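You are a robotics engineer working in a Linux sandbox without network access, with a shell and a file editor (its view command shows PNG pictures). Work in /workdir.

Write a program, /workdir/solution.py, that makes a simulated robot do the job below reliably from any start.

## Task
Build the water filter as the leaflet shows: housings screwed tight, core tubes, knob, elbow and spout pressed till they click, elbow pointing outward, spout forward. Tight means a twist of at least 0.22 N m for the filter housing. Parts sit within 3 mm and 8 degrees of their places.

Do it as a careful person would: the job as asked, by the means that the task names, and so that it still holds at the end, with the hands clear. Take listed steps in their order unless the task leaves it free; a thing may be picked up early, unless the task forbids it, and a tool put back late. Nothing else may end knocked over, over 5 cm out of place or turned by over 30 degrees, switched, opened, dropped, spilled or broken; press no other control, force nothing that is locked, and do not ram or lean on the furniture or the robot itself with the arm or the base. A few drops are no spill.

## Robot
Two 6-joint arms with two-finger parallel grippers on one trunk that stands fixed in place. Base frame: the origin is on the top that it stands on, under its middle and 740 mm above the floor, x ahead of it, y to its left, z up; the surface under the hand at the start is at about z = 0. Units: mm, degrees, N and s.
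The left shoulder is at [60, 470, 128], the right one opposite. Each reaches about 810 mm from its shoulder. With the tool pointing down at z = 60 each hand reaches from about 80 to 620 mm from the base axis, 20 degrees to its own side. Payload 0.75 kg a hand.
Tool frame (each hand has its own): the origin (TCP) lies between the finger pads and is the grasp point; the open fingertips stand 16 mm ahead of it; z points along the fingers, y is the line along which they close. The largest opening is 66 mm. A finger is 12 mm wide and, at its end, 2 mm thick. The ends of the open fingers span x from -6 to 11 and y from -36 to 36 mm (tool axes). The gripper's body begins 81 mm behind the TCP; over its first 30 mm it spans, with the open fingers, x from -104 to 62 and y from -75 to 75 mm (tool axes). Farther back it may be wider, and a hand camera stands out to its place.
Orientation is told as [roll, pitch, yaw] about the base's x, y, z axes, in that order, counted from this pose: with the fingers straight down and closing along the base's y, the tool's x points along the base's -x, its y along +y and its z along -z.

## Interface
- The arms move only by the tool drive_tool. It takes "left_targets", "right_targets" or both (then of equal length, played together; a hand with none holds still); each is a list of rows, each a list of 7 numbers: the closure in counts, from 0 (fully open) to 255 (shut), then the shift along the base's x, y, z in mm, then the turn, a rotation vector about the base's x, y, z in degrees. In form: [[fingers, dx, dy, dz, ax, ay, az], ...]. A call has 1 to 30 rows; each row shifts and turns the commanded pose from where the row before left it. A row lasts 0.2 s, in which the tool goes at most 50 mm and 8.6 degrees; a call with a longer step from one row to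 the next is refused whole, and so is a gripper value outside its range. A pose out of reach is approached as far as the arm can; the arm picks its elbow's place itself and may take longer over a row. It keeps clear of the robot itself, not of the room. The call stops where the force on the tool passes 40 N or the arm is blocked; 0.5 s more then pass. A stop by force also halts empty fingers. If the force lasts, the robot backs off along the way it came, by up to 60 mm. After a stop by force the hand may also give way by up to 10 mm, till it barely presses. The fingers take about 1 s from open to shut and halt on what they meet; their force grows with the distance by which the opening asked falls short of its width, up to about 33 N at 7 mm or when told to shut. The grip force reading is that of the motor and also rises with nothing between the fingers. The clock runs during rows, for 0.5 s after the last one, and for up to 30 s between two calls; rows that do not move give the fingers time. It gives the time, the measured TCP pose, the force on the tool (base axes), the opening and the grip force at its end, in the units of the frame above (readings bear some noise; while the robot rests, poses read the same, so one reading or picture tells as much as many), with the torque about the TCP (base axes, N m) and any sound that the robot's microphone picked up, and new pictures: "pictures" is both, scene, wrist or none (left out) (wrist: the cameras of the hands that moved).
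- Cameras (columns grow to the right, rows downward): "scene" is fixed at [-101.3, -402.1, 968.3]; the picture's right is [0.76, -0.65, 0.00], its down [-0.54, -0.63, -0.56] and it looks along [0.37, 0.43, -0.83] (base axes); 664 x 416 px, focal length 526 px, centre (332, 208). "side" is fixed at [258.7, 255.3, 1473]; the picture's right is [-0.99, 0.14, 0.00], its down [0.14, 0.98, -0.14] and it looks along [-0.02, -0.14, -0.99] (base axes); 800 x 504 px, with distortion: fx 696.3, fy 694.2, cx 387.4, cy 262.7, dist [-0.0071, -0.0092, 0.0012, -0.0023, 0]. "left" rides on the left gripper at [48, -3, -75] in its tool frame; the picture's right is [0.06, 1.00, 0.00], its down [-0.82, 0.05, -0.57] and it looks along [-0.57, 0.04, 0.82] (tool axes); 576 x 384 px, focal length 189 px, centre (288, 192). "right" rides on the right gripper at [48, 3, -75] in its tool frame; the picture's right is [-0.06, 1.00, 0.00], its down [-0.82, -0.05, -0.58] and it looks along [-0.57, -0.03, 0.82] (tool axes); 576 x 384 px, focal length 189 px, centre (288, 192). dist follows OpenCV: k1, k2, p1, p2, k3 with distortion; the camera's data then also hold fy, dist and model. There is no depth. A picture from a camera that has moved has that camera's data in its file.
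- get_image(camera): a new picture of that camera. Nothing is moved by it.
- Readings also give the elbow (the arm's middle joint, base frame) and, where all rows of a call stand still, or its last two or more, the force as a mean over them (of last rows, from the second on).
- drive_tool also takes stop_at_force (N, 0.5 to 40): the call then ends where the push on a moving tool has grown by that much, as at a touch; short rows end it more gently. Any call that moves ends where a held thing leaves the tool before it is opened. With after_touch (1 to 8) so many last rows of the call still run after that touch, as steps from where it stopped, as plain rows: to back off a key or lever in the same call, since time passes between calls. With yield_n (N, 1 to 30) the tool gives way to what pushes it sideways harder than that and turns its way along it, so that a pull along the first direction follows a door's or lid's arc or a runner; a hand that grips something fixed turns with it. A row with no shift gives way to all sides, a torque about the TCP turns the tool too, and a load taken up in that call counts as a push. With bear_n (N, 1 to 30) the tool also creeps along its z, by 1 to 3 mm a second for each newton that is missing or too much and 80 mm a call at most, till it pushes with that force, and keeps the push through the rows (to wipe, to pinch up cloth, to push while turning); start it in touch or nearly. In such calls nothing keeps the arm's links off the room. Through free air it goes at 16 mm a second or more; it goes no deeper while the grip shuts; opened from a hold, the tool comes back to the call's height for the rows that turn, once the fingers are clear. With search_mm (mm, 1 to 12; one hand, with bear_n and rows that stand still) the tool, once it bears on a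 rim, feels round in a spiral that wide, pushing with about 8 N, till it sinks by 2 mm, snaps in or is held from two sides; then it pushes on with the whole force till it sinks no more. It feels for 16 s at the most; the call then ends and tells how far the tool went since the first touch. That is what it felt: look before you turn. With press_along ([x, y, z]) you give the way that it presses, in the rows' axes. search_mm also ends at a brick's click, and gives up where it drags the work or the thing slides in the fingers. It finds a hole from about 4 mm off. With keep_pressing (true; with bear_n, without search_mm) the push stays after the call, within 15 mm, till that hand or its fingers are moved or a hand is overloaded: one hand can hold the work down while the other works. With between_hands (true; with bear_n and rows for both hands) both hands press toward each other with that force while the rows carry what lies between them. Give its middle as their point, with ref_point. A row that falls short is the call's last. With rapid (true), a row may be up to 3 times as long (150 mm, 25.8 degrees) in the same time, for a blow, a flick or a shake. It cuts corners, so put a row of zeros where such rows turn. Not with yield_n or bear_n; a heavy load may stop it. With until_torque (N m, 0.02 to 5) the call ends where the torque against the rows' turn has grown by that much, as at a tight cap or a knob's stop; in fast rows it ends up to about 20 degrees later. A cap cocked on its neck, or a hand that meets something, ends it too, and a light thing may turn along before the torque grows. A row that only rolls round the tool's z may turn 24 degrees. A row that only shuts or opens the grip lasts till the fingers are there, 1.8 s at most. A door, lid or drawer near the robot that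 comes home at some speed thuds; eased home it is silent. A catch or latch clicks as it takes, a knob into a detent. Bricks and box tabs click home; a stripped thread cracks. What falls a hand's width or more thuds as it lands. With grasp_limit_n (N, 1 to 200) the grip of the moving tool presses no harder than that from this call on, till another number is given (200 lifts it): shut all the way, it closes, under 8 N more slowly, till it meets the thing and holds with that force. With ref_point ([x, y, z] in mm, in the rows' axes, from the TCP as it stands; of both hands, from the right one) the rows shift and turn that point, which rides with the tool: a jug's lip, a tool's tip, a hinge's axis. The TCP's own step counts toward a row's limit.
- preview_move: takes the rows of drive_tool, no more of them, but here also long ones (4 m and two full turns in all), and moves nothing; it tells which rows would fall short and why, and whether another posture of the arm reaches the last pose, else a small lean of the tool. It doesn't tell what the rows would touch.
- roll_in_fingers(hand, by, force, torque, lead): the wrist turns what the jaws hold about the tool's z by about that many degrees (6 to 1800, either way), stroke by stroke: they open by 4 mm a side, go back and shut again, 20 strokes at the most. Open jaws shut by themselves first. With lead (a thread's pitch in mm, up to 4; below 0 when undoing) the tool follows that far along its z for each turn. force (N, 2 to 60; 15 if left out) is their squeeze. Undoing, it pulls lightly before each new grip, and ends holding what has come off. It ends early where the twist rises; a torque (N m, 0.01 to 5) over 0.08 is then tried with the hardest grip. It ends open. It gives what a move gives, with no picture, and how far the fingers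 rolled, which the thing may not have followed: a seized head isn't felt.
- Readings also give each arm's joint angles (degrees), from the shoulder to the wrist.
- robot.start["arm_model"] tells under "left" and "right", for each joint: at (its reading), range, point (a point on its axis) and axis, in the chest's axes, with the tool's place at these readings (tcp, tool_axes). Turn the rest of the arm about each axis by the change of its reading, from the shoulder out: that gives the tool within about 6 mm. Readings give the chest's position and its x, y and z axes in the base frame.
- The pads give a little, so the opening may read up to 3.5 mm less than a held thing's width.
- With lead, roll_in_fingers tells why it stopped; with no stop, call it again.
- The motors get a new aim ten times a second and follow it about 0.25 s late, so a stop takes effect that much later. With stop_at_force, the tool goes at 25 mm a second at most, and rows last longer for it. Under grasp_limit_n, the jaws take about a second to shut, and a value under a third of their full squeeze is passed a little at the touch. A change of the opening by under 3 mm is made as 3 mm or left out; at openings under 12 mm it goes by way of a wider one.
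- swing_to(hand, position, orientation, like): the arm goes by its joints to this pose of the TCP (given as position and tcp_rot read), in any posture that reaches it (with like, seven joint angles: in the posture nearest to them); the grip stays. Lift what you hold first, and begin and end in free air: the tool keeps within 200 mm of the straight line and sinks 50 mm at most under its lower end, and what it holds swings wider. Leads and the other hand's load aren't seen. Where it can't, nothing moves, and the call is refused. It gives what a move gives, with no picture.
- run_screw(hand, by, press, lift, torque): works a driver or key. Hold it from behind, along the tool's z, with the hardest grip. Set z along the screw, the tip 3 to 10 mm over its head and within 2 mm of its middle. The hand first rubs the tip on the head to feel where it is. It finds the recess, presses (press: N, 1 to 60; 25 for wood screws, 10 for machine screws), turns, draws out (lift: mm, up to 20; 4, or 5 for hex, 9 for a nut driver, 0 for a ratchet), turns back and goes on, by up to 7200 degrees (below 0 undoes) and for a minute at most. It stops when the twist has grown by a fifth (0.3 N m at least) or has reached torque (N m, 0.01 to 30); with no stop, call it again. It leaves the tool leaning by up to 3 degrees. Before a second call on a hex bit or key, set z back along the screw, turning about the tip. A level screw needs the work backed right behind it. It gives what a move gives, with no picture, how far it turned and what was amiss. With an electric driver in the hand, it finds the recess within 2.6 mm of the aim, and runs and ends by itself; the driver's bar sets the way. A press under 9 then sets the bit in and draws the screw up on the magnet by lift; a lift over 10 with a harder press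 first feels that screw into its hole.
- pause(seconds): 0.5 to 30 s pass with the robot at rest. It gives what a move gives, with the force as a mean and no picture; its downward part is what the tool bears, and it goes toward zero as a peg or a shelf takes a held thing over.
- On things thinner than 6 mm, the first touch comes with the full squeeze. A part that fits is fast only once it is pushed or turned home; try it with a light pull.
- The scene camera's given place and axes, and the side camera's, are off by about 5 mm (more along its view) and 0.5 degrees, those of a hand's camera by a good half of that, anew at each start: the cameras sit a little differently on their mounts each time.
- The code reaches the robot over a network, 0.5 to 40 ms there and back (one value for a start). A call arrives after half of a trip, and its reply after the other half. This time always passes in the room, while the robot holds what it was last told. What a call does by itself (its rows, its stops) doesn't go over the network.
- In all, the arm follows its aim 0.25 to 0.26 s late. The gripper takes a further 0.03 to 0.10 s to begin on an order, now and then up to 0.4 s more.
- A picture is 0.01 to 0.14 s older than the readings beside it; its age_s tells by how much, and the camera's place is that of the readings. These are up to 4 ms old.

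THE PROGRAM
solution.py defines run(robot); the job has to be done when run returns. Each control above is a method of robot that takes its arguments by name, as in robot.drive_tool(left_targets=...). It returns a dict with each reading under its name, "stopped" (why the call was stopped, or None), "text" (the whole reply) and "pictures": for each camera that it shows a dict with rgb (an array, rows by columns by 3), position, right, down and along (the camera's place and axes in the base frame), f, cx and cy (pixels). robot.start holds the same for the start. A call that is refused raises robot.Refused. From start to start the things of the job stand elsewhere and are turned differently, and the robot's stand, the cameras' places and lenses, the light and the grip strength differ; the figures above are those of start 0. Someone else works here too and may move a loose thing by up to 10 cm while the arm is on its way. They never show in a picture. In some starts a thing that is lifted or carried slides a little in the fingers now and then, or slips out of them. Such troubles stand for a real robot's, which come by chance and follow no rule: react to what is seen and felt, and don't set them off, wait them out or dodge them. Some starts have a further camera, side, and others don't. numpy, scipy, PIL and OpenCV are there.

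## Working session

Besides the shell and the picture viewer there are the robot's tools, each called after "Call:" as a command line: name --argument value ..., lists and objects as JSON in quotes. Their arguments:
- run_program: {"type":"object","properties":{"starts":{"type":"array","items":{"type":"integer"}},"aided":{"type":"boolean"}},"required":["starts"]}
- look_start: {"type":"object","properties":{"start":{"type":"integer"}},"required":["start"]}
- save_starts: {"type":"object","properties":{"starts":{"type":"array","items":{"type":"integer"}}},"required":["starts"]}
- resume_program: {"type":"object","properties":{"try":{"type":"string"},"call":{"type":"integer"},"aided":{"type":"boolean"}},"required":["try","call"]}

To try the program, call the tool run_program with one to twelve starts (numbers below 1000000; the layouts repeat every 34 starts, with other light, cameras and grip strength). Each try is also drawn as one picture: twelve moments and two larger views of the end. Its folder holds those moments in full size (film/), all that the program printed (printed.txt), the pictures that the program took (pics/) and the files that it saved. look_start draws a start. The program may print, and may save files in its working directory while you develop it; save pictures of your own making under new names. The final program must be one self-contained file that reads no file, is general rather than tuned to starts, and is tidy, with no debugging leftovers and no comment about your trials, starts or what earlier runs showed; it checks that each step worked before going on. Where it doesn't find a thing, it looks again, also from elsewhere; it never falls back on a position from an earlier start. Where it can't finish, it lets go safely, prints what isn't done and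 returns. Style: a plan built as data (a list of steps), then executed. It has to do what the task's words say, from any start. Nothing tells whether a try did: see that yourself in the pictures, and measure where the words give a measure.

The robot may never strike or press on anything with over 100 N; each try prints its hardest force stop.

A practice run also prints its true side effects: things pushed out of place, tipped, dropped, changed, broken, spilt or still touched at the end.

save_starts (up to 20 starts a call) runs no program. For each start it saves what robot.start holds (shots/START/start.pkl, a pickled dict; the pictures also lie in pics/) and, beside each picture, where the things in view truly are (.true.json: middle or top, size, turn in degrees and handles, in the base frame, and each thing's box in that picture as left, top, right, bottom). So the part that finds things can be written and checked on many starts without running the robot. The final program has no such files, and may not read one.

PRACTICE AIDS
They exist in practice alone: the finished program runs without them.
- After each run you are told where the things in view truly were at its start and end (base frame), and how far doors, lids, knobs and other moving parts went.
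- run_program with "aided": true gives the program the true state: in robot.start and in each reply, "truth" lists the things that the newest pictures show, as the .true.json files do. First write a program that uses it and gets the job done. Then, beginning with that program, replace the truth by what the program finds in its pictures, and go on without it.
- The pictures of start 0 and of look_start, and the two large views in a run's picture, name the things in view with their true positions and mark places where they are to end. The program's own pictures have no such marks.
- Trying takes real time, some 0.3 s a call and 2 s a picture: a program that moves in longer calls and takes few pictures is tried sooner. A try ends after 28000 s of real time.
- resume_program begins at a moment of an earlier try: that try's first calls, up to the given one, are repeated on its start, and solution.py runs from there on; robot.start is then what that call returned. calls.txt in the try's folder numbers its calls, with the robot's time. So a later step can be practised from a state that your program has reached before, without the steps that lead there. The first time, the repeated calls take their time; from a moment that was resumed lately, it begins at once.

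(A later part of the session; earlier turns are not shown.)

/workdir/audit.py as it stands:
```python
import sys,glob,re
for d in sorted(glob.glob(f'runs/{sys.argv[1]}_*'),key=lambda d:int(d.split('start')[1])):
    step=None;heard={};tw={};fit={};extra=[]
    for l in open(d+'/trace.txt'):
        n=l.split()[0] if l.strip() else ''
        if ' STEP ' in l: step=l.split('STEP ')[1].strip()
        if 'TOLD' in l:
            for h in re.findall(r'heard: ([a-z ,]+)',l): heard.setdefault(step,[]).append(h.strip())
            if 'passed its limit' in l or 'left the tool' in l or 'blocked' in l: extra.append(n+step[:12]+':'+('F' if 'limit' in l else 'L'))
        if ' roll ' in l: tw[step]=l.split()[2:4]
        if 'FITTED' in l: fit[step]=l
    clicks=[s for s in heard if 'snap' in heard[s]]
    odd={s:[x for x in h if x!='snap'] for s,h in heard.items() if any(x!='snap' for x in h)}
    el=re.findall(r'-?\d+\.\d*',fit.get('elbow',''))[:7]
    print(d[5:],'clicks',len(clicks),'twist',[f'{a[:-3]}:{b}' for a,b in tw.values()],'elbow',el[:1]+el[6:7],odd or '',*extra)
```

```bash
cd /workdir; python audit.py 038; grep -n "spout" runs/038_start170/trace.txt | head -40 | cut -c1-260; echo; awk '/STEP spout/{p=1} p' runs/038_start190/trace.txt | grep -v "settle\|sink\|resync" | head -70 | cut -c1-240; python - <<'EOF'
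import cv2,glob,numpy as np
T=[]
for s in (170,190):
    F=sorted(glob.glob(f'/workdir/runs/038_start{s}/film/*.png'))
    T.append(np.hstack([cv2.resize(cv2.imread(f)[40:300,170:490],None,fx=2.4,fy=2.4,interpolation=cv2.INTER_CUBIC) for f in (F[0],F[-1])]))
cv2.imwrite('/workdir/v/a.png',np.clip(np.vstack(T)*1.4,0,255).astype('uint8'))
EOF
```

```text
038_start170 clicks 5 twist ['1101:0.52', '1097:0.61', '1101:0.46'] elbow ['0.52', '-0.99'] 
038_start171 clicks 6 twist ['1086:0.72', '1097:0.52', '1087:0.58'] elbow ['0.50', '0.48'] 
038_start172 clicks 6 twist ['1091:0.73', '1118:0.65', '1100:0.67'] elbow ['0.49', '0.34'] {'spout': ['pop']}
038_start175 clicks 6 twist ['1101:0.53', '1098:0.45', '1106:0.90'] elbow ['0.45', '0.93'] 
038_start182 clicks 6 twist ['1087:0.60', '1087:0.51', '1115:0.98'] elbow ['0.52', '0.99'] 
038_start184 clicks 6 twist ['1107:0.59', '1136:0.86', '1108:0.47'] elbow ['0.53', '-0.8'] 
038_start189 clicks 6 twist ['1107:0.57', '1111:0.47', '1117:0.53'] elbow ['0.60', '-0.59'] 
038_start190 clicks 5 twist ['1090:0.70', '1104:0.61', '1111:0.53'] elbow ['0.59', '0.72']  [393]carbon housi:L [732]spout:L
038_start191 clicks 6 twist ['1113:0.75', '1098:0.47', '1107:0.45'] elbow ['0.54', '-1.42'] 
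038_start192 clicks 6 twist ['1087:0.55', '1111:0.46', '1121:0.58'] elbow ['0.56', '-0.07'] 
038_start197 clicks 6 twist ['1091:0.57', '1097:0.45', '1126:0.72'] elbow ['0.58', '1.18']  [220]mineral cart:L [522]carbon housi:F
038_start202 clicks 6 twist ['1108:0.57', '1117:0.68', '1205:0.78'] elbow ['0.52', '0.42'] 
44:[28] discover spout [(0.29, 427, 252, 12)] [0.29 0.28 0.28 0.15 0.12 0.11 0.08 0.07]
46:[31] discover spout [] [0.4  0.28 0.28 0.2  0.1  0.1  0.05 0.05]
49:[33] discover spout [] [0.38 0.3  0.29 0.29 0.23 0.2  0.19 0.16]
52:[34] discover spout [] [0.32 0.3  0.28 0.23 0.22 0.2  0.12 0.12]
54:[35] discover spout [] [0.32 0.3  0.22 0.2  0.09 0.09 0.09 0.06]
57:[37] discover spout [] [0.4  0.38 0.36 0.31 0.28 0.19 0.15 0.14]
59:[39] discover spout [] [0.38 0.31 0.23 0.16 0.14 0.13 0.12 0.11]
62:[40] discover spout [] [0.36 0.28 0.22 0.2  0.16 0.15 0.15 0.14]
64:[41] discover spout [] [0.36 0.32 0.24 0.17 0.15 0.12 0.11 0.1 ]
719:[684] STEP spout
721:[700] discover spout [(0.33, 421, 259, 12)] [0.33 0.22 0.15 0.13 0.13 0.12 0.12 0.1 ]
723:[702] discover spout [] [0.42 0.33 0.32 0.2  0.13 0.08 0.06 0.06]
726:[704] discover spout [] [0.35 0.34 0.32 0.25 0.24 0.18 0.17 0.11]
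729:[705] discover spout [] [0.33 0.33 0.32 0.24 0.24 0.06 0.06 0.04]
731:[706] discover spout [] [0.33 0.33 0.32 0.23 0.11 0.07 0.05 0.04]
733:[708] discover spout [] [0.41 0.39 0.19 0.18 0.17 0.17 0.15 0.11]
736:[710] discover spout [] [0.39 0.31 0.23 0.19 0.18 0.17 0.15 0.15]
738:[711] discover spout [] [0.36 0.3  0.17 0.15 0.14 0.14 0.13 0.13]
740:[712] discover spout [] [0.36 0.31 0.2  0.19 0.19 0.13 0.13 0.11]
741:[712] TROUBLE spout no spout is to be seen
743:[730] discover spout [(0.32, 421, 259, 12)] [0.32 0.28 0.26 0.16 0.15 0.11 0.1  0.1 ]
745:[732] discover spout [] [0.38 0.31 0.22 0.16 0.1  0.06 0.06 0.06]
748:[734] discover spout [] [0.41 0.31 0.31 0.31 0.25 0.16 0.16 0.15]
751:[735] discover spout [] [0.38 0.32 0.29 0.25 0.21 0.2  0.09 0.07]
753:[736] discover spout [] [0.38 0.32 0.3  0.25 0.13 0.1  0.09 0.06]
756:[738] discover spout [] [0.4  0.38 0.22 0.18 0.16 0.16 0.15 0.15]
759:[740] discover spout [] [0.39 0.31 0.22 0.17 0.16 0.14 0.13 0.13]
761:[741] discover spout [] [0.36 0.29 0.17 0.16 0.14 0.13 0.13 0.13]
763:[742] discover spout [] [0.36 0.32 0.22 0.2  0.14 0.13 0.11 0.11]
764:[742] TROUBLE spout no spout is to be seen
766:[760] discover spout [(0.29, 421, 260, 13)] [0.29 0.29 0.28 0.15 0.12 0.1  0.09 0.09]
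768:[762] discover spout [] [0.38 0.38 0.3  0.18 0.17 0.12 0.12 0.11]
770:[764] discover spout [] [0.36 0.32 0.31 0.23 0.14 0.07 0.07 0.07]
773:[765] discover spout [] [0.34 0.33 0.3  0.29 0.21 0.16 0.13 0.11]
776:[766] discover spout [] [0.38 0.31 0.31 0.29 0.23 0.16 0.11 0.07]
778:[768] discover spout [] [0.39 0.36 0.25 0.19 0.19 0.15 0.13 0.13]
780:[770] discover spout [] [0.35 0.31 0.2  0.17 0.15 0.14 0.14 0.13]
782:[771] discover spout [] [0.33 0.29 0.15 0.15 0.14 0.14 0.14 0.12]
784:[772] discover spout [] [0.34 0.31 0.18 0.16 0.12 0.12 0.11 0.1 ]
785:[772] TROUBLE spout no spout is to be seen

[707] STEP spout
[709] choose spout left 12.27 40 45 18 [239.4  493.71  17.57] [  0.   0.   1. 180.  60.   0.]
[710] confirm spout 0.13 [14.71 -7.21  0.18 -0.27  0.04  7.66] [0.13 0.08] leans
[712] leaning 0.76 [  0.18  -0.98   0.03 265.9  422.2   19.97]
[712] discover spout [(0.66, 282, 368, 22)] [0.66 0.49 0.29 0.19 0.17 0.16 0.15 0.14]
[712] choose spout left 15.18 40 60 18 [265.9  422.2   19.97] [  0.   0.   1. 180. 135.   0.]
[713] confirm spout 0.70 [-0.11  0.84 -0.36  1.72  0.96 -0.01] [0.7  0.66] leans
[714] confirm spout 0.73 [-0.37 -0.22 -0.18  0.08  1.68 -0.02] [0.73 0.73] leans
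[716] gripped 8.90 26.90 [-0.97  0.45 -0.97  0.04  0.11 -0.12]
[717] held spout 8.90  0.66 [-0.27  0.04  0.14 -0.11  0.04  0.19] 0.70 [ 0.25 -0.02  0.45 -0.3  -2.41  0.52]
[718] held spout 8.90  0.56 [ 0.13 -0.07 -0.69  0.06  0.   -0.1 ] 0.59 [ 0.16 -0.03 -0.93  0.1  -0.08 -0.17]
[721] stood [ 0.99 -0.3   0.74 -0.16  0.03 -0.41]
[723] opened [-0.11 -0.3  -0.3 ]
[725] see_turn 0.74 0.33 -13.80 [ 5.93  0.41 -0.04]
[725] choose spout right 2.35 11 30 21 [180.98 134.54   0.  ] None
[727] confirm spout 0.61 [ 1.52  0.26 -0.75  0.03 -0.11  0.  ] [0.61 0.59] 
[728] confirm spout 0.63 [ 0.49  1.15 -0.43 -0.57 -0.52 -0.  ] [0.63 0.63] 
[730] gripped 33.80 26.50 [-0.68 -0.22 -0.51 -0.28 -0.78 -1.06]
[731] held spout 33.80  0.40 [-0.42  0.01  0.2  -0.13 -0.28  0.08] 0.42 [-0.51 -0.01  0.54 -0.16 -0.09  0.09]
[732] TOLD stopped in row 5 (right hand): the held thing left the tool; the commanded pose is now the measured one
[732] TROUBLE spout stopped in row 5 (right hand): the held thing left the tool; the commanded pose is now the measured one
[739] leaning 0.42 [  0.18   0.97  -0.14 228.7   97.3   28.71]
[739] discover spout [] [0.32 0.26 0.22 0.12 0.11 0.1  0.1  0.09]
[741] leaning 0.42 [  0.11   0.98  -0.14 236.05  94.61  21.43]
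[741] leaning 0.33 [  0.87   0.48  -0.12 260.13 194.25  23.81]
[741] discover spout [] [0.32 0.26 0.23 0.23 0.2  0.17 0.15 0.14]
[742] leaning 0.78 [  0.19   0.97  -0.14 232.23 102.76  19.58]
[742] leaning 0.38 [  0.87   0.49  -0.11 256.84 192.29  24.54]
[742] discover spout [] [0.41 0.28 0.23 0.21 0.21 0.14 0.12 0.12]
[743] leaning 0.79 [  0.19   0.97  -0.13 231.95 103.38  20.17]
[743] leaning 0.33 [  0.87   0.48  -0.12 260.13 194.25  23.81]
[743] discover spout [] [0.41 0.23 0.23 0.23 0.2  0.17 0.15 0.14]
[758] discover spout [(0.36, 261, 200, 57), (0.26, 245, 159, 12)] [0.36 0.26 0.23 0.22 0.19 0.17 0.16 0.15]
[760] leaning 0.34 [ -0.99   0.05  -0.14 294.89 202.75  20.6 ]
[760] discover spout [] [0.26 0.24 0.21 0.19 0.19 0.18 0.16 0.15]
[762] leaning 0.78 [  0.19   0.97  -0.13 231.12 101.99  20.07]
[762] discover spout [] [0.41 0.35 0.31 0.26 0.24 0.17 0.16 0.14]
[763] leaning 0.49 [  0.2    0.97  -0.16 229.61  94.78  21.63]
[763] leaning 0.39 [  0.27   0.87  -0.4  233.06 -12.23  67.15]
[763] discover spout [] [0.39 0.37 0.21 0.2  0.19 0.18 0.17 0.13]
[764] leaning 0.41 [  0.22  -0.94  -0.28 236.83 111.88  22.6 ]
[764] leaning 0.43 [  0.18   0.98  -0.06 223.77  60.25  19.04]
[764] discover spout [] [0.21 0.2  0.19 0.17 0.16 0.14 0.14 0.14]
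[766] leaning 0.76 [  0.19   0.97  -0.13 232.   103.05  19.12]
[766] leaning 0.42 [  0.85   0.51  -0.09 253.53 189.39  22.65]
[766] discover spout [] [0.39 0.32 0.3  0.2  0.2  0.18 0.16 0.15]
[768] leaning 0.64 [  0.19   0.97  -0.12 232.18 103.36  19.  ]
[768] leaning 0.47 [ -0.65  -0.07  -0.75 470.04  58.02  86.73]
[768] discover spout [] [0.54 0.45 0.39 0.37 0.28 0.23 0.18 0.16]
[769] leaning 0.78 [  0.19   0.97  -0.14 231.96 102.78  19.57]
[769] leaning 0.51 [ -0.78  -0.08  -0.62 480.98  58.65  79.59]
[769] discover spout [] [0.41 0.41 0.3  0.22 0.21 0.21 0.19 0.18]
[770] leaning 0.65 [  0.19   0.97  -0.13 232.22 103.36  18.93]
[770] discover spout [(0.55, 237, 160, 13)] [0.55 0.35 0.32 0.3  0.19 0.14 0.12 0.11]
[770] TROUBLE spout there is no way to bring the spout to its place
[775] leaning 0.76 [  0.19   0.97  -0.12 232.2  103.05  19.14]
[775] discover spout [] [0.4  0.28 0.27 0.27 0.24 0.2  0.19 0.18]
[777] discover spout [] [0.35 0.28 0.27 0.22 0.22 0.21 0.17 0.16]
[778] leaning 0.75 [  0.19   0.97  -0.14 232.26 103.2   19.36]
[778] leaning 0.38 [  0.24   0.87   0.43 417.53 -63.25  14.08]
[778] discover spout [] [0.39 0.31 0.29 0.29 0.28 0.23 0.16 0.16]
[779] leaning 0.65 [  0.2    0.97  -0.14 232.11 103.07  19.28]
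[779] leaning 0.39 [ -0.5   -0.69  -0.52 464.56  58.    58.42]
[779] discover spout [] [0.33 0.29 0.23 0.22 0.21 0.16 0.15 0.15]
[794] discover spout [(0.24, 245, 160, 12), (0.21, 273, 209, 57)] [0.24 0.21 0.17 0.16 0.14 0.1  0.09 0.09]
[796] leaning 0.48 [  0.18   0.98  -0.09 231.28  93.52  15.51]
[796] discover spout [] [0.4  0.38 0.32 0.3  0.27 0.23 0.21 0.18]
[798] leaning 0.47 [  0.17   0.98  -0.06 231.8   94.75  14.43]
[798] leaning 0.34 [ -1.    -0.07   0.04 403.48 239.61  16.81]
[798] discover spout [] [0.37 0.32 0.31 0.24 0.21 0.17 0.16 0.15]
```

View /workdir/v/a.png

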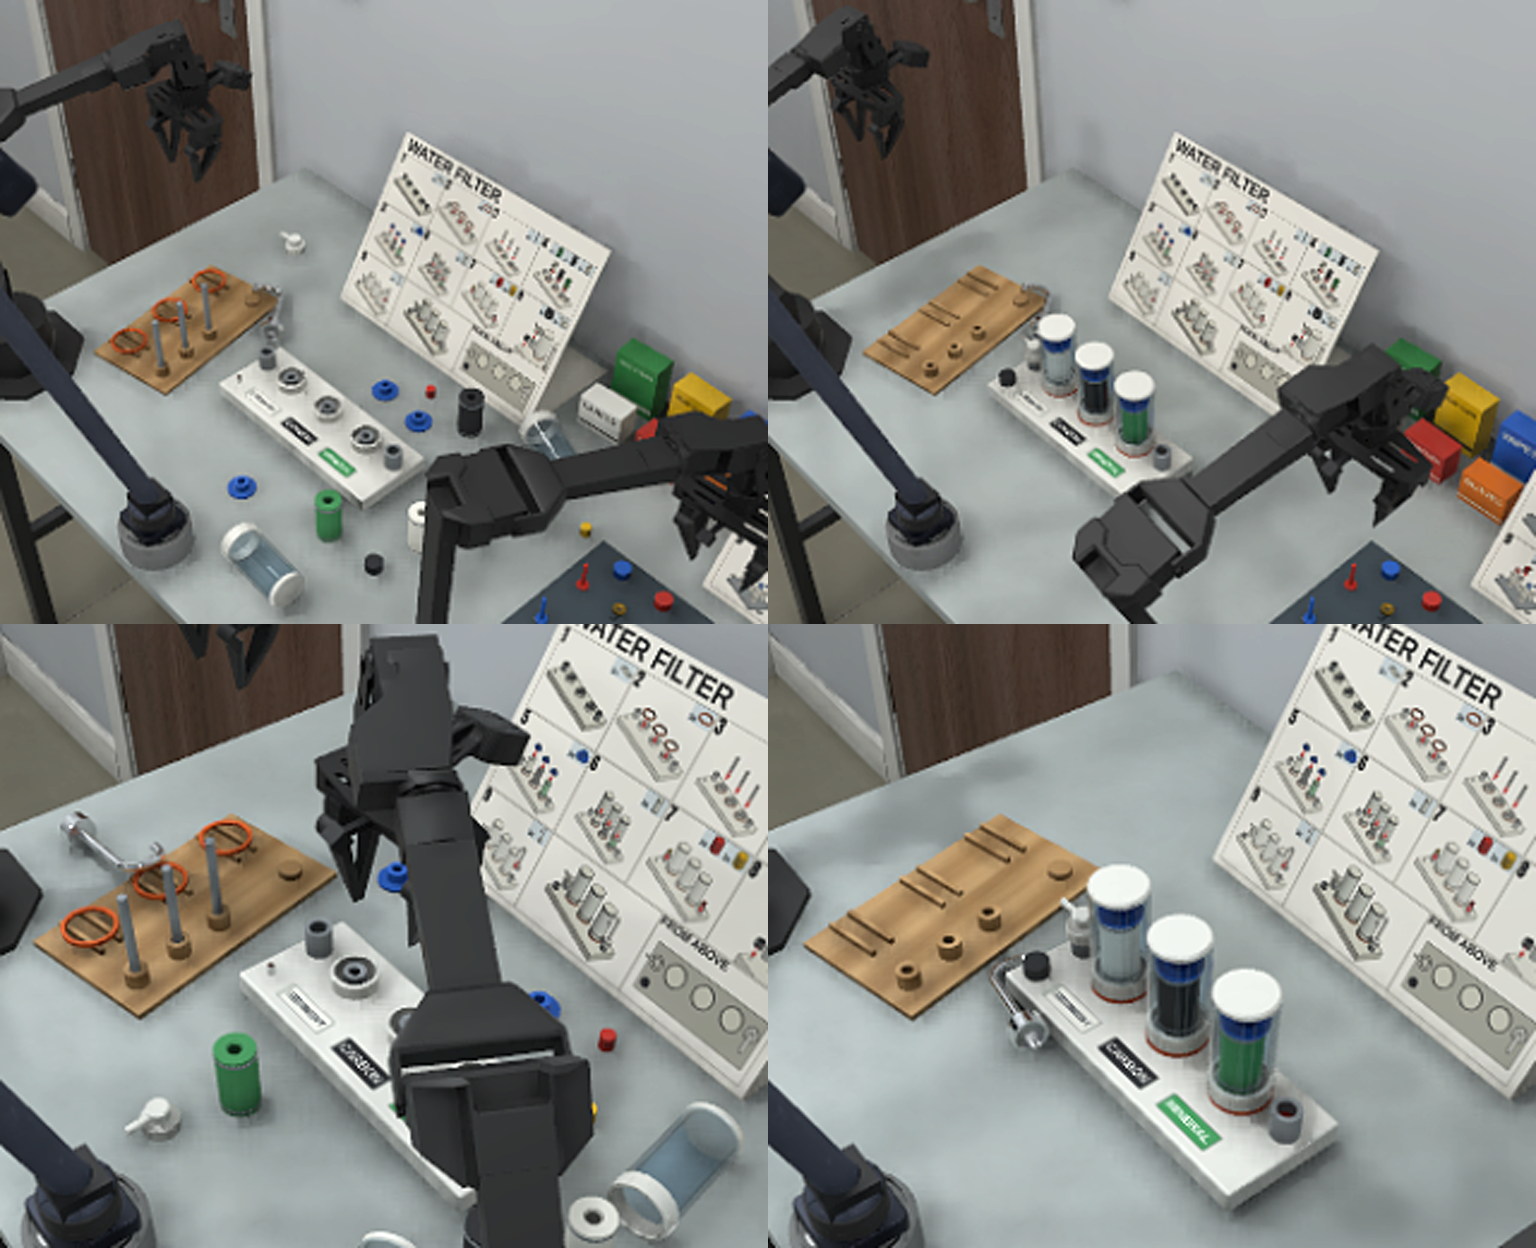

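```bash
cd /workdir && wc -l src/*.py && cat src/place.py
```

```text
   270 src/arm.py
    70 src/dev.py
    39 src/dev0.py
    51 src/dv.py
   213 src/find.py
     9 src/head.py
   702 src/job.py
   130 src/kin.py
   152 src/parts.py
   387 src/place.py
   243 src/plan.py
   172 src/shapes.py
    93 src/sight.py
    33 src/steps.py
   181 src/view.py
  2745 total


# ---------------------------------------------------------------- the work place

BASE_LOOKS = [(0, 40, 210, 0), (50, 90, 180, 15), (90, 10, 210, -10), (0, -20, 230, -15),
              (-50, 100, 180, 20), (-90, 10, 210, -10), (0, 160, 180, 30)]
TABLE_LOOKS = [((300, 430), -80, 0, 240, -8), ((400, 290), -50, 20, 230, 0),
               ((130, 220), 0, 0, 230, -8), ((420, 130), 30, 20, 230, 0)]
SEARCH_ORDER = ("ring", "tube", "housing", "green cartridge", "black cartridge", "white cartridge",
                "disc", "valve", "strainer", "knob", "elbow", "spout")
OUTER_LOOK = ((300, 600), 60, 20, 230, 0)
SIGHT = turn(EY, -10) @ EZ


class Failure(Exception):
    """A step did not work out."""


class Workplace:
    """What is known of the table and of the cameras that look at it."""

    def __init__(self, robot):
        self.robot = robot
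        self.arms = [Arm(robot, hand) for hand in HANDS]
        self.fixtures = robot_fixtures(self.arms)
        self.base, self.rack = Body("base", base_solids()), Body("rack", rack_solids())
        self.leaflet = Body("leaflet", leaflet_solids())
        self.parts, self.doubted, self.surroundings = [], [], []
        self.white, self.chance = {}, np.random.default_rng(0)

    def things(self, without=()):
        """All that stands on the table."""
        known = [self.base, self.rack, self.leaflet, *self.parts]
        held = [arm.part for arm in self.arms]
        return [body for body in known if body.T is not None and body not in without and body not in held]

    def standing(self, without=()):
        """All that a hand has to keep clear of, but for the other arm."""
        return self.things(without) + self.fixtures + self.surroundings

    def obstacles(self, arm):
        return self.standing() + [other.body() for other in self.arms if other is not arm]

    def parking(self, arm):
        return hand_pose((290, arm.kin.shoulder[1] + 30 * arm.side, 290))

    def busy(self):
        """The arms that are not parked."""
        return [arm for arm in self.arms if arm.part or np.linalg.norm(arm.T[:3, 3] - self.parking(arm)[:3, 3]) > 40]

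    def park(self, arms):
        for arm in self.busy():
            if arm in arms:
                arm.follow(route(arm, self.parking(arm), self.obstacles(arm)))

    def nearest_arm(self, point):
        """The arm that gets most easily to a point."""
        return min(self.arms, key=lambda arm: abs(np.linalg.norm(point[:2] - arm.kin.shoulder[:2]) - 330))

    def go(self, arm, goal, picture=False):
        """Move an arm through free air, with the other one out of its way."""
        self.park([other for other in self.arms if other is not arm])
        arm.follow(route(arm, goal, self.obstacles(arm)), picture)

    def view(self, camera, reply):
        """A picture with its true camera pose. The robot is blanked out, unless a held part may be in front of it."""
        arm = next((arm for arm in self.arms if arm.hand == camera), None)
        view = View(reply["pictures"][camera], arm and arm.T @ arm.mount, self.white.get(camera, (100, 100, 100)))
        if not (arm and arm.part):
            hide_bodies(view, self.fixtures + [other.body() for other in self.arms if other is not arm])
        if arm:
            hide_fingers(view, arm.T, arm.width)
            view.arm, view.readings = arm, arm.q - arm.offset
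        return view

    def look_at(self, arm, point, bearing, back, height, tilt):
        """A hand camera's view of a point, from a bearing that is counted from the way the arm reaches there."""
        shoulder = arm.kin.shoulder[:2]
        facing = (turn(EZ, heading(point - shoulder) + bearing * arm.side) @ EX)[:2]
        place = np.clip(point - back * facing, (120, -600), (450, 600))
        for radius in sorted(range(200, 520, 20), key=lambda r: abs(r - np.linalg.norm(place - shoulder))):
            p = shoulder + radius * unit(place - shoulder)
            goal = hand_pose((*p, height), heading(place + 120 * facing - p), tilt)
            q = arm.kin.inverse(goal)
            if (arm.allows(q) and q[2] > 35 and self_clearance(arm, goal[None], q[None])[0] > 15
                    and clearances(self.fixtures, goal[None], hand_spheres(FULL_OPENING), arm).min() > 20):
                arm.open_to(0 if arm.part else FULL_OPENING)
                self.go(arm, goal, picture=True)
                return [self.view(arm.hand, arm.reply)]
        return []

    def close_looks(self, point, distance, count):
        """Some views of a point, each from a new side, with the fingers out of the line of sight."""
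        turned = np.array([hand_pose((0, 0, 0), facing, tilt) for facing in range(0, 360, 20)
                           for tilt in (-30, -15, 0, 12, 24, 36)])
        goals, sights = at(*point) @ turned @ at(*-distance * SIGHT - self.arms[0].mount[:3, 3]), turned[:, :3, :3] @ SIGHT
        costs = np.array([np.where(clearances(self.standing(), goals, hand_spheres(FULL_OPENING), arm).min(1) > 15,
                                   pose_costs(arm, goals, FULL_OPENING, 0, self.standing()), np.inf) for arm in self.arms])
        for _ in range(count if np.isfinite(costs.min()) else 0):
            side, best = np.unravel_index(costs.argmin(), costs.shape)
            arm = self.arms[side]
            arm.open_to(FULL_OPENING)
            self.go(arm, goals[best], picture=True)
            yield self.view(arm.hand, arm.reply)
            costs += 6 * np.exp(18 * (sights @ sights[best] - 1)) + 2 * np.maximum(goals[:, :3, 1] @ goals[best, :3, 1], 0) ** 4
            costs[1 - side] += 2

    def fixed_views(self):
        views = []
        for camera in ("scene", "side"):
            if camera in self.robot.start["pictures"]:
                view = self.view(camera, self.robot.get_image(camera=camera))
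                view.balance(table_colour([view]))
                views.append(view)
        return views

    def table_views(self, arm, scatter):
        """Views of an arm's half of the table, from places that vary by so much."""
        views = []
        for point, *look in [OUTER_LOOK] * int(arm.side > 0) + TABLE_LOOKS:
            views += self.look_at(arm, np.array(point) * (1, arm.side) + self.chance.uniform(-scatter, scatter, 2), *look)
        return views

    def explore(self, needed):
        """Find the base, the rack, the leaflet and the parts; with fresh looks from elsewhere if the first do not tell."""
        for arm in self.arms:
            arm.swing(self.parking(arm))
        views = []
        for scatter in (0, 40, 60):
            views, sighted = self.survey(views, scatter)
            if sighted and self.find_furniture(views):
                return self.find_parts(views, needed)
        raise Failure("the base or the rack is not to be seen")

    def survey(self, earlier, scatter):
        """Look at the table and the base, and set the arms and cameras right by the latter.
        Returns the views, and whether each arm has seen the base often enough."""
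        self.park(self.arms)
        fixed = self.fixed_views()
        self.base.T = candidates(Overhead(fixed + earlier, step=5), self.base.moved(np.eye(4)), range(0, 360, 5), 1)[0][1]
        trace("base", 1.0, self.base.T[:3, 3], heading(self.base.T[:3, 0]))  # dbg
        views, of_base = list(fixed), []
        for arm in self.arms:
            own = self.table_views(arm, scatter)
            for look in BASE_LOOKS:
                of_base += self.look_at(arm, self.base.T[:2, 3], *look)
            own += [view for view in of_base if view.arm is arm]
            self.white[arm.hand] = table_colour(own)
            for view in own:
                view.balance(self.white[arm.hand])
            arm.mount = fit_mount(own, arm.mount, arm.width)
            views += own
        sightings = []
        for view in of_base:
            arm = view.arm
            view.T = arm.kin.forward(view.readings + arm.offset) @ arm.mount
            T, agreed, count = locate(view, self.base, [], 30 if sum(s[0] is arm for s in sightings) < 3 else 12)
            trace("sighting", arm.hand, int(agreed), count, difference(T, self.base.T))  # dbg
            if count > 100 and agreed > 0.62 * count:
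                sightings.append((arm, view.readings, inv(view.T) @ T))
                self.base.T = calibrate(self.arms, self.base, sightings)
        for view in views[len(fixed):]:
            view.T = view.arm.kin.forward(view.readings + view.arm.offset) @ view.arm.mount
        for view in fixed:
            T = fit([view], self.base, [], (5, 5, 8, 0.5, 0.5, 0.5), widths=(7, 5, 3, 2, 1.5),
                    place=lambda x: view.T @ inv(nudged(view.T, x)) @ self.base.T)[0]
            view.T = self.base.T @ inv(T) @ view.T
        return views, all(sum(s[0] is arm for s in sightings) >= 3 for arm in self.arms)

    def find_furniture(self, views):
        """Find the rack and the leaflet. Returns whether the rack shows clearly."""
        overhead = Overhead(views, step=5)
        overhead.explain([self.base])
        guesses = candidates(overhead, self.rack.moved(np.eye(4)), range(0, 180, 5), 2)
        tried = [examine(views, self.rack.moved(T @ spun(half)), [self.base], (8, 8, 0.5, 0.2, 0.2, 3), (7, 4, 2.5, 2))
                 for _, T in guesses for half in (0, 180)]
        score, self.rack.T = max(tried, key=lambda found: found[0])
        guess = self.leaflet.moved(at(545, 80))
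        poses = spread(guess.T, range(-90, 91, 6), range(-300, 301, 8), range(-10, 11, 5))
        guess.T = sweep(views[:2] + nearest_views(views[2:], guess, 3), guess, [], poses)
        self.leaflet.T = examine(views, guess, [], (8, 8, 0.5, 0.2, 0.5, 3))[1]
        trace("rack", score, self.rack.T[:3, 3], heading(self.rack.T[:3, 0]), "leaflet", self.leaflet.T[:3, 3])  # dbg
        return score > 0.25

    def move(self, body, T):
        """Note a new pose of the base or the rack, and of the parts that it bears."""
        for part in self.parts:
            borne = body.solids[0].gap(apply(inv(body.T), [(*part.middle[:2], 4)]))[0] < 0
            if part.seat is not None and body is self.base:
                part.T = T @ part.seat
            elif borne and part in self.things():
                part.T = T @ inv(body.T) @ part.T
        body.T = T

    def find_again(self, arm, body):
        """Look for the base or the rack round the place where it stood."""
        views = [view for look in BASE_LOOKS[:3] for view in self.look_at(arm, body.T[:2, 3], *look[:2], 240, look[3])]
        shifts, seated = np.arange(-112, 113, 4.0), [part for part in self.parts if part.seat is not None and body is self.base]
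        guess = sweep(views[:2], body, seated, spread(body.T, shifts, shifts, np.arange(-30, 31, 2.0)))
        seated = [part.moved(guess @ part.seat) for part in seated]
        score, T = examine(views, body.moved(guess), seated, (5, 5, 0.5, 0.2, 0.2, 3), (7, 4, 2.5, 2))
        trace("again", body.name, score, difference(T, body.T))  # dbg
        if score > 0.35:
            self.move(body, at(*T[:2, 3]) @ spun(heading(T[:3, 0])))

    def level(self, point):
        """Height of the top that lies under a point."""
        for body, top in ((self.base, BASE_TOP), (self.rack, RACK_TOP)):
            if body.solids[0].gap(apply(inv(body.T), [(point[0], point[1], top - 3)]))[0] < 0:
                return top
        return 0.0

    def remote(self, point):
        """Whether a point is far from the arms or the leaflet, among the things round the work,
        or hard by an edge of the furniture."""
        reach = min(np.linalg.norm(point - arm.kin.shoulder) for arm in self.arms)
        far = reach > 640 or abs(point[1] - self.leaflet.T[1, 3]) > 540
        low = np.array([(point[0], point[1], 5.0)])
        hemmed = self.level(point) == 0 and min(body.gap(low)[0] for body in (self.base, self.rack, self.leaflet)) < 16
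        return far or hemmed or self.surroundings[0].gap(low)[0] < 1

    def credit(self, views, part):
        """How far to believe in a seeming part: less in a remote place, near one that could not be taken,
        or if it is a mere edge."""
        doubted = any(other.kind is part.kind and np.linalg.norm(other.middle - part.middle) < 200 for other in self.doubted)
        credit = 0.6 if doubted or self.remote(part.middle) else 1.0
        if part.name == "tube" and abs(part.T[2, 2]) < 0.7:
            credit *= np.clip(ridge_share(views, part) / 0.35, 0.4, 1)
        return credit

    def racked(self, kind):
        """Where the rack holds parts of a kind."""
        return [self.rack.T @ at(*place) for place in RACK_PLACES.get(kind.name, [])]

    def resting(self, overhead, kind, rest, wanted):
        """Where parts of a kind seem to rest in some way, each with its likeness. Any straight edge looks like a tube."""
        upright, count = abs(rest[2, 2]) > 0.9, wanted + (55 if kind.name == "tube" else 8)
        turns = [0] if upright and (kind.round or kind.tall) else ALL_TURNS
        part = Body(kind.name, kind.solids[:1] if upright and kind.tall else kind.solids, rest)
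        return [(likeness, at(0, 0, self.level(apply(T, part.centre))) @ T)
                for likeness, T in candidates(overhead, part, turns, count) if likeness > 0.25]

    def bends(self, views, kind, T, others, reach=0.0):
        """For turns all round, how well some views bear out the bend of a spout that stands within reach of T, and its pose."""
        bend, others = Body(kind.name, kind.solids[2:]), others + [Body(kind.name, kind.solids[:2], T)]
        guesses, shifts = [T @ spun(yaw) for yaw in range(0, 360, 10)], np.arange(-reach, reach + 0.1, 1.5)
        if reach:
            guesses = [sweep(views, bend.moved(guess), others, spread(guess, shifts, shifts, (-3, 0, 3))) for guess in guesses]
        return [examine(views, bend.moved(guess), others, (2, 2, 0.5, 0.2, 0.2, 6)) for guess in guesses]

    def weigh_standing(self, views, kind, guess):
        """How well some views bear out a standing spout, by its stem and then by its bend, and its pose."""
        stem, shifts = Body(kind.name, kind.solids[:2], guess), np.arange(-6, 6.1, 1.5)
        near = nearest_views(views, stem, 4)
        if near:
            stem.T = sweep(near, stem, self.things(), spread(guess, shifts, shifts))
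        score, T = examine(near, stem, self.things(), (4, 4, 0.7, 0.3, 0.3, 0.02))
        if score < 0.4:
            return score / 2, T
        above, turned = max(self.bends(views, kind, T, self.things()), key=lambda option: option[0])
        return (score + above) / 2, at(*T[:2, 3], guess[2, 3]) @ spun(heading(turned[:3, 0]))

    def weigh(self, views, kind, likeness, guess):
        """How well some views bear out a guessed part, and its refined pose."""
        if is_shiny(kind.solids[0]):
            if guess[2, 2] > 0.9:
                score, T = self.weigh_standing(views, kind, guess)
            else:
                score, T = examine(views, Part(kind, guess), self.things(), (6, 6, 0.7, 0.5, 0.5, 8))
            return score + 0.8 * np.clip(likeness - 0.55, -0.1, 0.15), T
        tried = [examine(views, Part(kind, guess), self.things())]
        if not kind.round and 0.18 < tried[0][0] < 0.6:
            tried += [examine(views, Part(kind, guess @ spun(yaw)), self.things()) for yaw in range(30, 360, 30)]
        if kind.lid and tried[0][0] > 0.18:
            shifts = (0, -7, 7) if abs(guess[2, 2]) < 0.9 else (0,)
            guesses = [tried[0][1] @ end @ at(0, 0, shift) for end in (UPRIGHT, upturned(kind.lid)) for shift in shifts]
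            tried += [examine(views, Part(kind, other), self.things()) for other in guesses[1:]]
        return max(tried, key=lambda option: option[0])

    def leaning(self, views, kind, flat):
        """The same for a part that may lean on something, from its pose as if it did not."""
        part, tried = Part(kind, flat), []
        for way, lean in itertools.product(TURNS[::3, :3, 0], (15, 35)):
            guess = nudged(flat, np.r_[0, 0, 0, lean * way], part.centre)
            guess = at(0, 0, lowest(part, flat) - lowest(part, guess)) @ guess
            tried.append(examine(views, part.moved(guess), self.things(), (5, 5, 3, 8, 8, 6), (6, 4, 2.5, 2)))
        score, T = max(tried, key=lambda option: option[0])
        trace("leaning", score, T[:3, 2:].T.ravel())  # dbg
        return score - 0.1, at(0, 0, max(-lowest(part, T), 0)) @ T

    def best_apart(self, kind, tried, least):
        """The best of some scored poses, as parts that are not in each other's way or in that of known ones."""
        found = []
        for score, T in sorted(tried, key=lambda option: -option[0]):
            part = Part(kind, T)
            rivals = [other for other in self.parts if other in self.things()] + [other for _, other in found]
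            if score > least and not any(overlap(part, rival) for rival in rivals):
                found.append((score, part))
        return found

    def discover(self, overhead, kind, wanted, least=0.38, fallen=False):
        """Add up to so many parts of a kind, from those that the views show and that are not yet known."""
        tried = []

        def note(score, T):
            tried.append((score * self.credit(overhead.views, Part(kind, T)), T))

        def enough(score):
            return len(self.best_apart(kind, tried, score)) >= wanted

        for rest in [None] + kind.rests:
            guesses = [(0.55, T) for T in self.racked(kind)] if rest is None else self.resting(overhead, kind, rest, wanted)
            for likeness, guess in guesses:
                if not enough(0.62):
                    score, T = self.weigh(overhead.views, kind, likeness, guess)
                    note(score * (1.35 if rest is None and kind.round else 1), T)
            if enough(0.38 if rest is None and not fallen else 0.62):
                break
        for score, part in self.best_apart(kind, tried, 0.15)[:2] if fallen else ():
            if score < 0.72 and not (kind.tall and part.T[2, 2] > 0.9):
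                note(*self.leaning(overhead.views, kind, part.T))
        found = self.best_apart(kind, tried, least)
        trace("discover", kind.name, [(round(float(a), 2), *p.middle.round().astype(int).tolist()) for a, p in found[:5]], np.sort([a for a, _ in tried])[::-1][:8])  # dbg
        parts = [part for _, part in found[:wanted]]
        self.parts += parts
        overhead.explain(parts)
        return parts

    def find_parts(self, views, needed):
        overhead = Overhead(views)
        overhead.explain(self.things() + self.fixtures)
        self.surroundings = [Surroundings(overhead), *behind_leaflet(self.leaflet.T)]
        overhead.explain_surroundings()
        for name in SEARCH_ORDER:
            if is_shiny(KINDS[name].solids[0]):
                self.follow_up(overhead, KINDS[name])
            else:
                self.discover(overhead, KINDS[name], needed.count(name))

    def see_turn(self, part):
        """The pose of the standing spout, with the turn that its bend shows from above; None if that does not show."""
        views = []
        for view in self.close_looks(apply(part.T, (15, 0, 115)), 175, 3):
            views.append(view)
            keep("turn", self, view.arm, part=self.parts.index(part))  # dbg
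            tried = self.bends(views, part.kind, part.T, self.things([part]), 6.0)
            score, T = max(tried, key=lambda option: option[0])
            rival = max(other for other, U in tried if angle(U[:3, 0], T[:3, 0]) > 30)
            trace("see_turn", score, rival, wrap(heading(T[:3, 0]) - heading(part.T[:3, 0])), difference(T, part.T, (20, 0, 110))[:3])  # dbg
            if score > (max(0.35, rival + 0.05) if angle(T[:3, 0], part.T[:3, 0]) < 30 else max(0.42, rival + 0.14)):
                return at(*part.T[:3, 3]) @ spun(heading(T[:3, 0]))
        return None

    def search_near(self, kind, point):
        """Look for a part within about a hand's length of a point."""
        views = []
        for view in self.close_looks(point[:2], 270, 5):
            views.append(view)
            keep("near", self, view.arm, kind=kind.name, point=point)  # dbg
            if len(views) > 1:
                overhead = Overhead(views, (point[:2] - 200, point[:2] + 200))
                overhead.explain(self.things() + self.fixtures)
                for part in self.discover(overhead, kind, 1, 0.55 if len(views) < 4 else 0.42, fallen=True):
                    return part
        return None

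    def follow_up(self, overhead, kind):
        """Look closely at the places where distant views show even faint signs of a part, and round its place in the rack."""
        guesses = self.discover(overhead, kind, 3, 0.2)
        self.parts = [part for part in self.parts if part not in guesses]
        points = [guess.middle for guess in guesses] + [T[:3, 3] for T in self.racked(kind)[-1:]]
        return next(filter(None, (self.search_near(kind, point) for point in points)), None)

    def search_table(self, kind):
        """Look for a part all over the table, and first for those that are no longer where they were."""
        views = []
        for arm in self.arms:
            views += self.table_views(arm, 40) + self.look_at(arm, self.base.T[:2, 3], *BASE_LOOKS[0])
        self.park(self.arms)
        overhead = Overhead(self.fixed_views() + views)
        for part in [part for part in self.parts if part.seat is None and part in self.things()]:
            if examine(overhead.views, part, self.things([part]))[0] < 0.22:
                self.parts.remove(part)
                self.search_near(part.kind, part.middle)
        overhead.explain(self.things() + self.fixtures)
        overhead.explain_surroundings()
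        return self.follow_up(overhead, kind)
```

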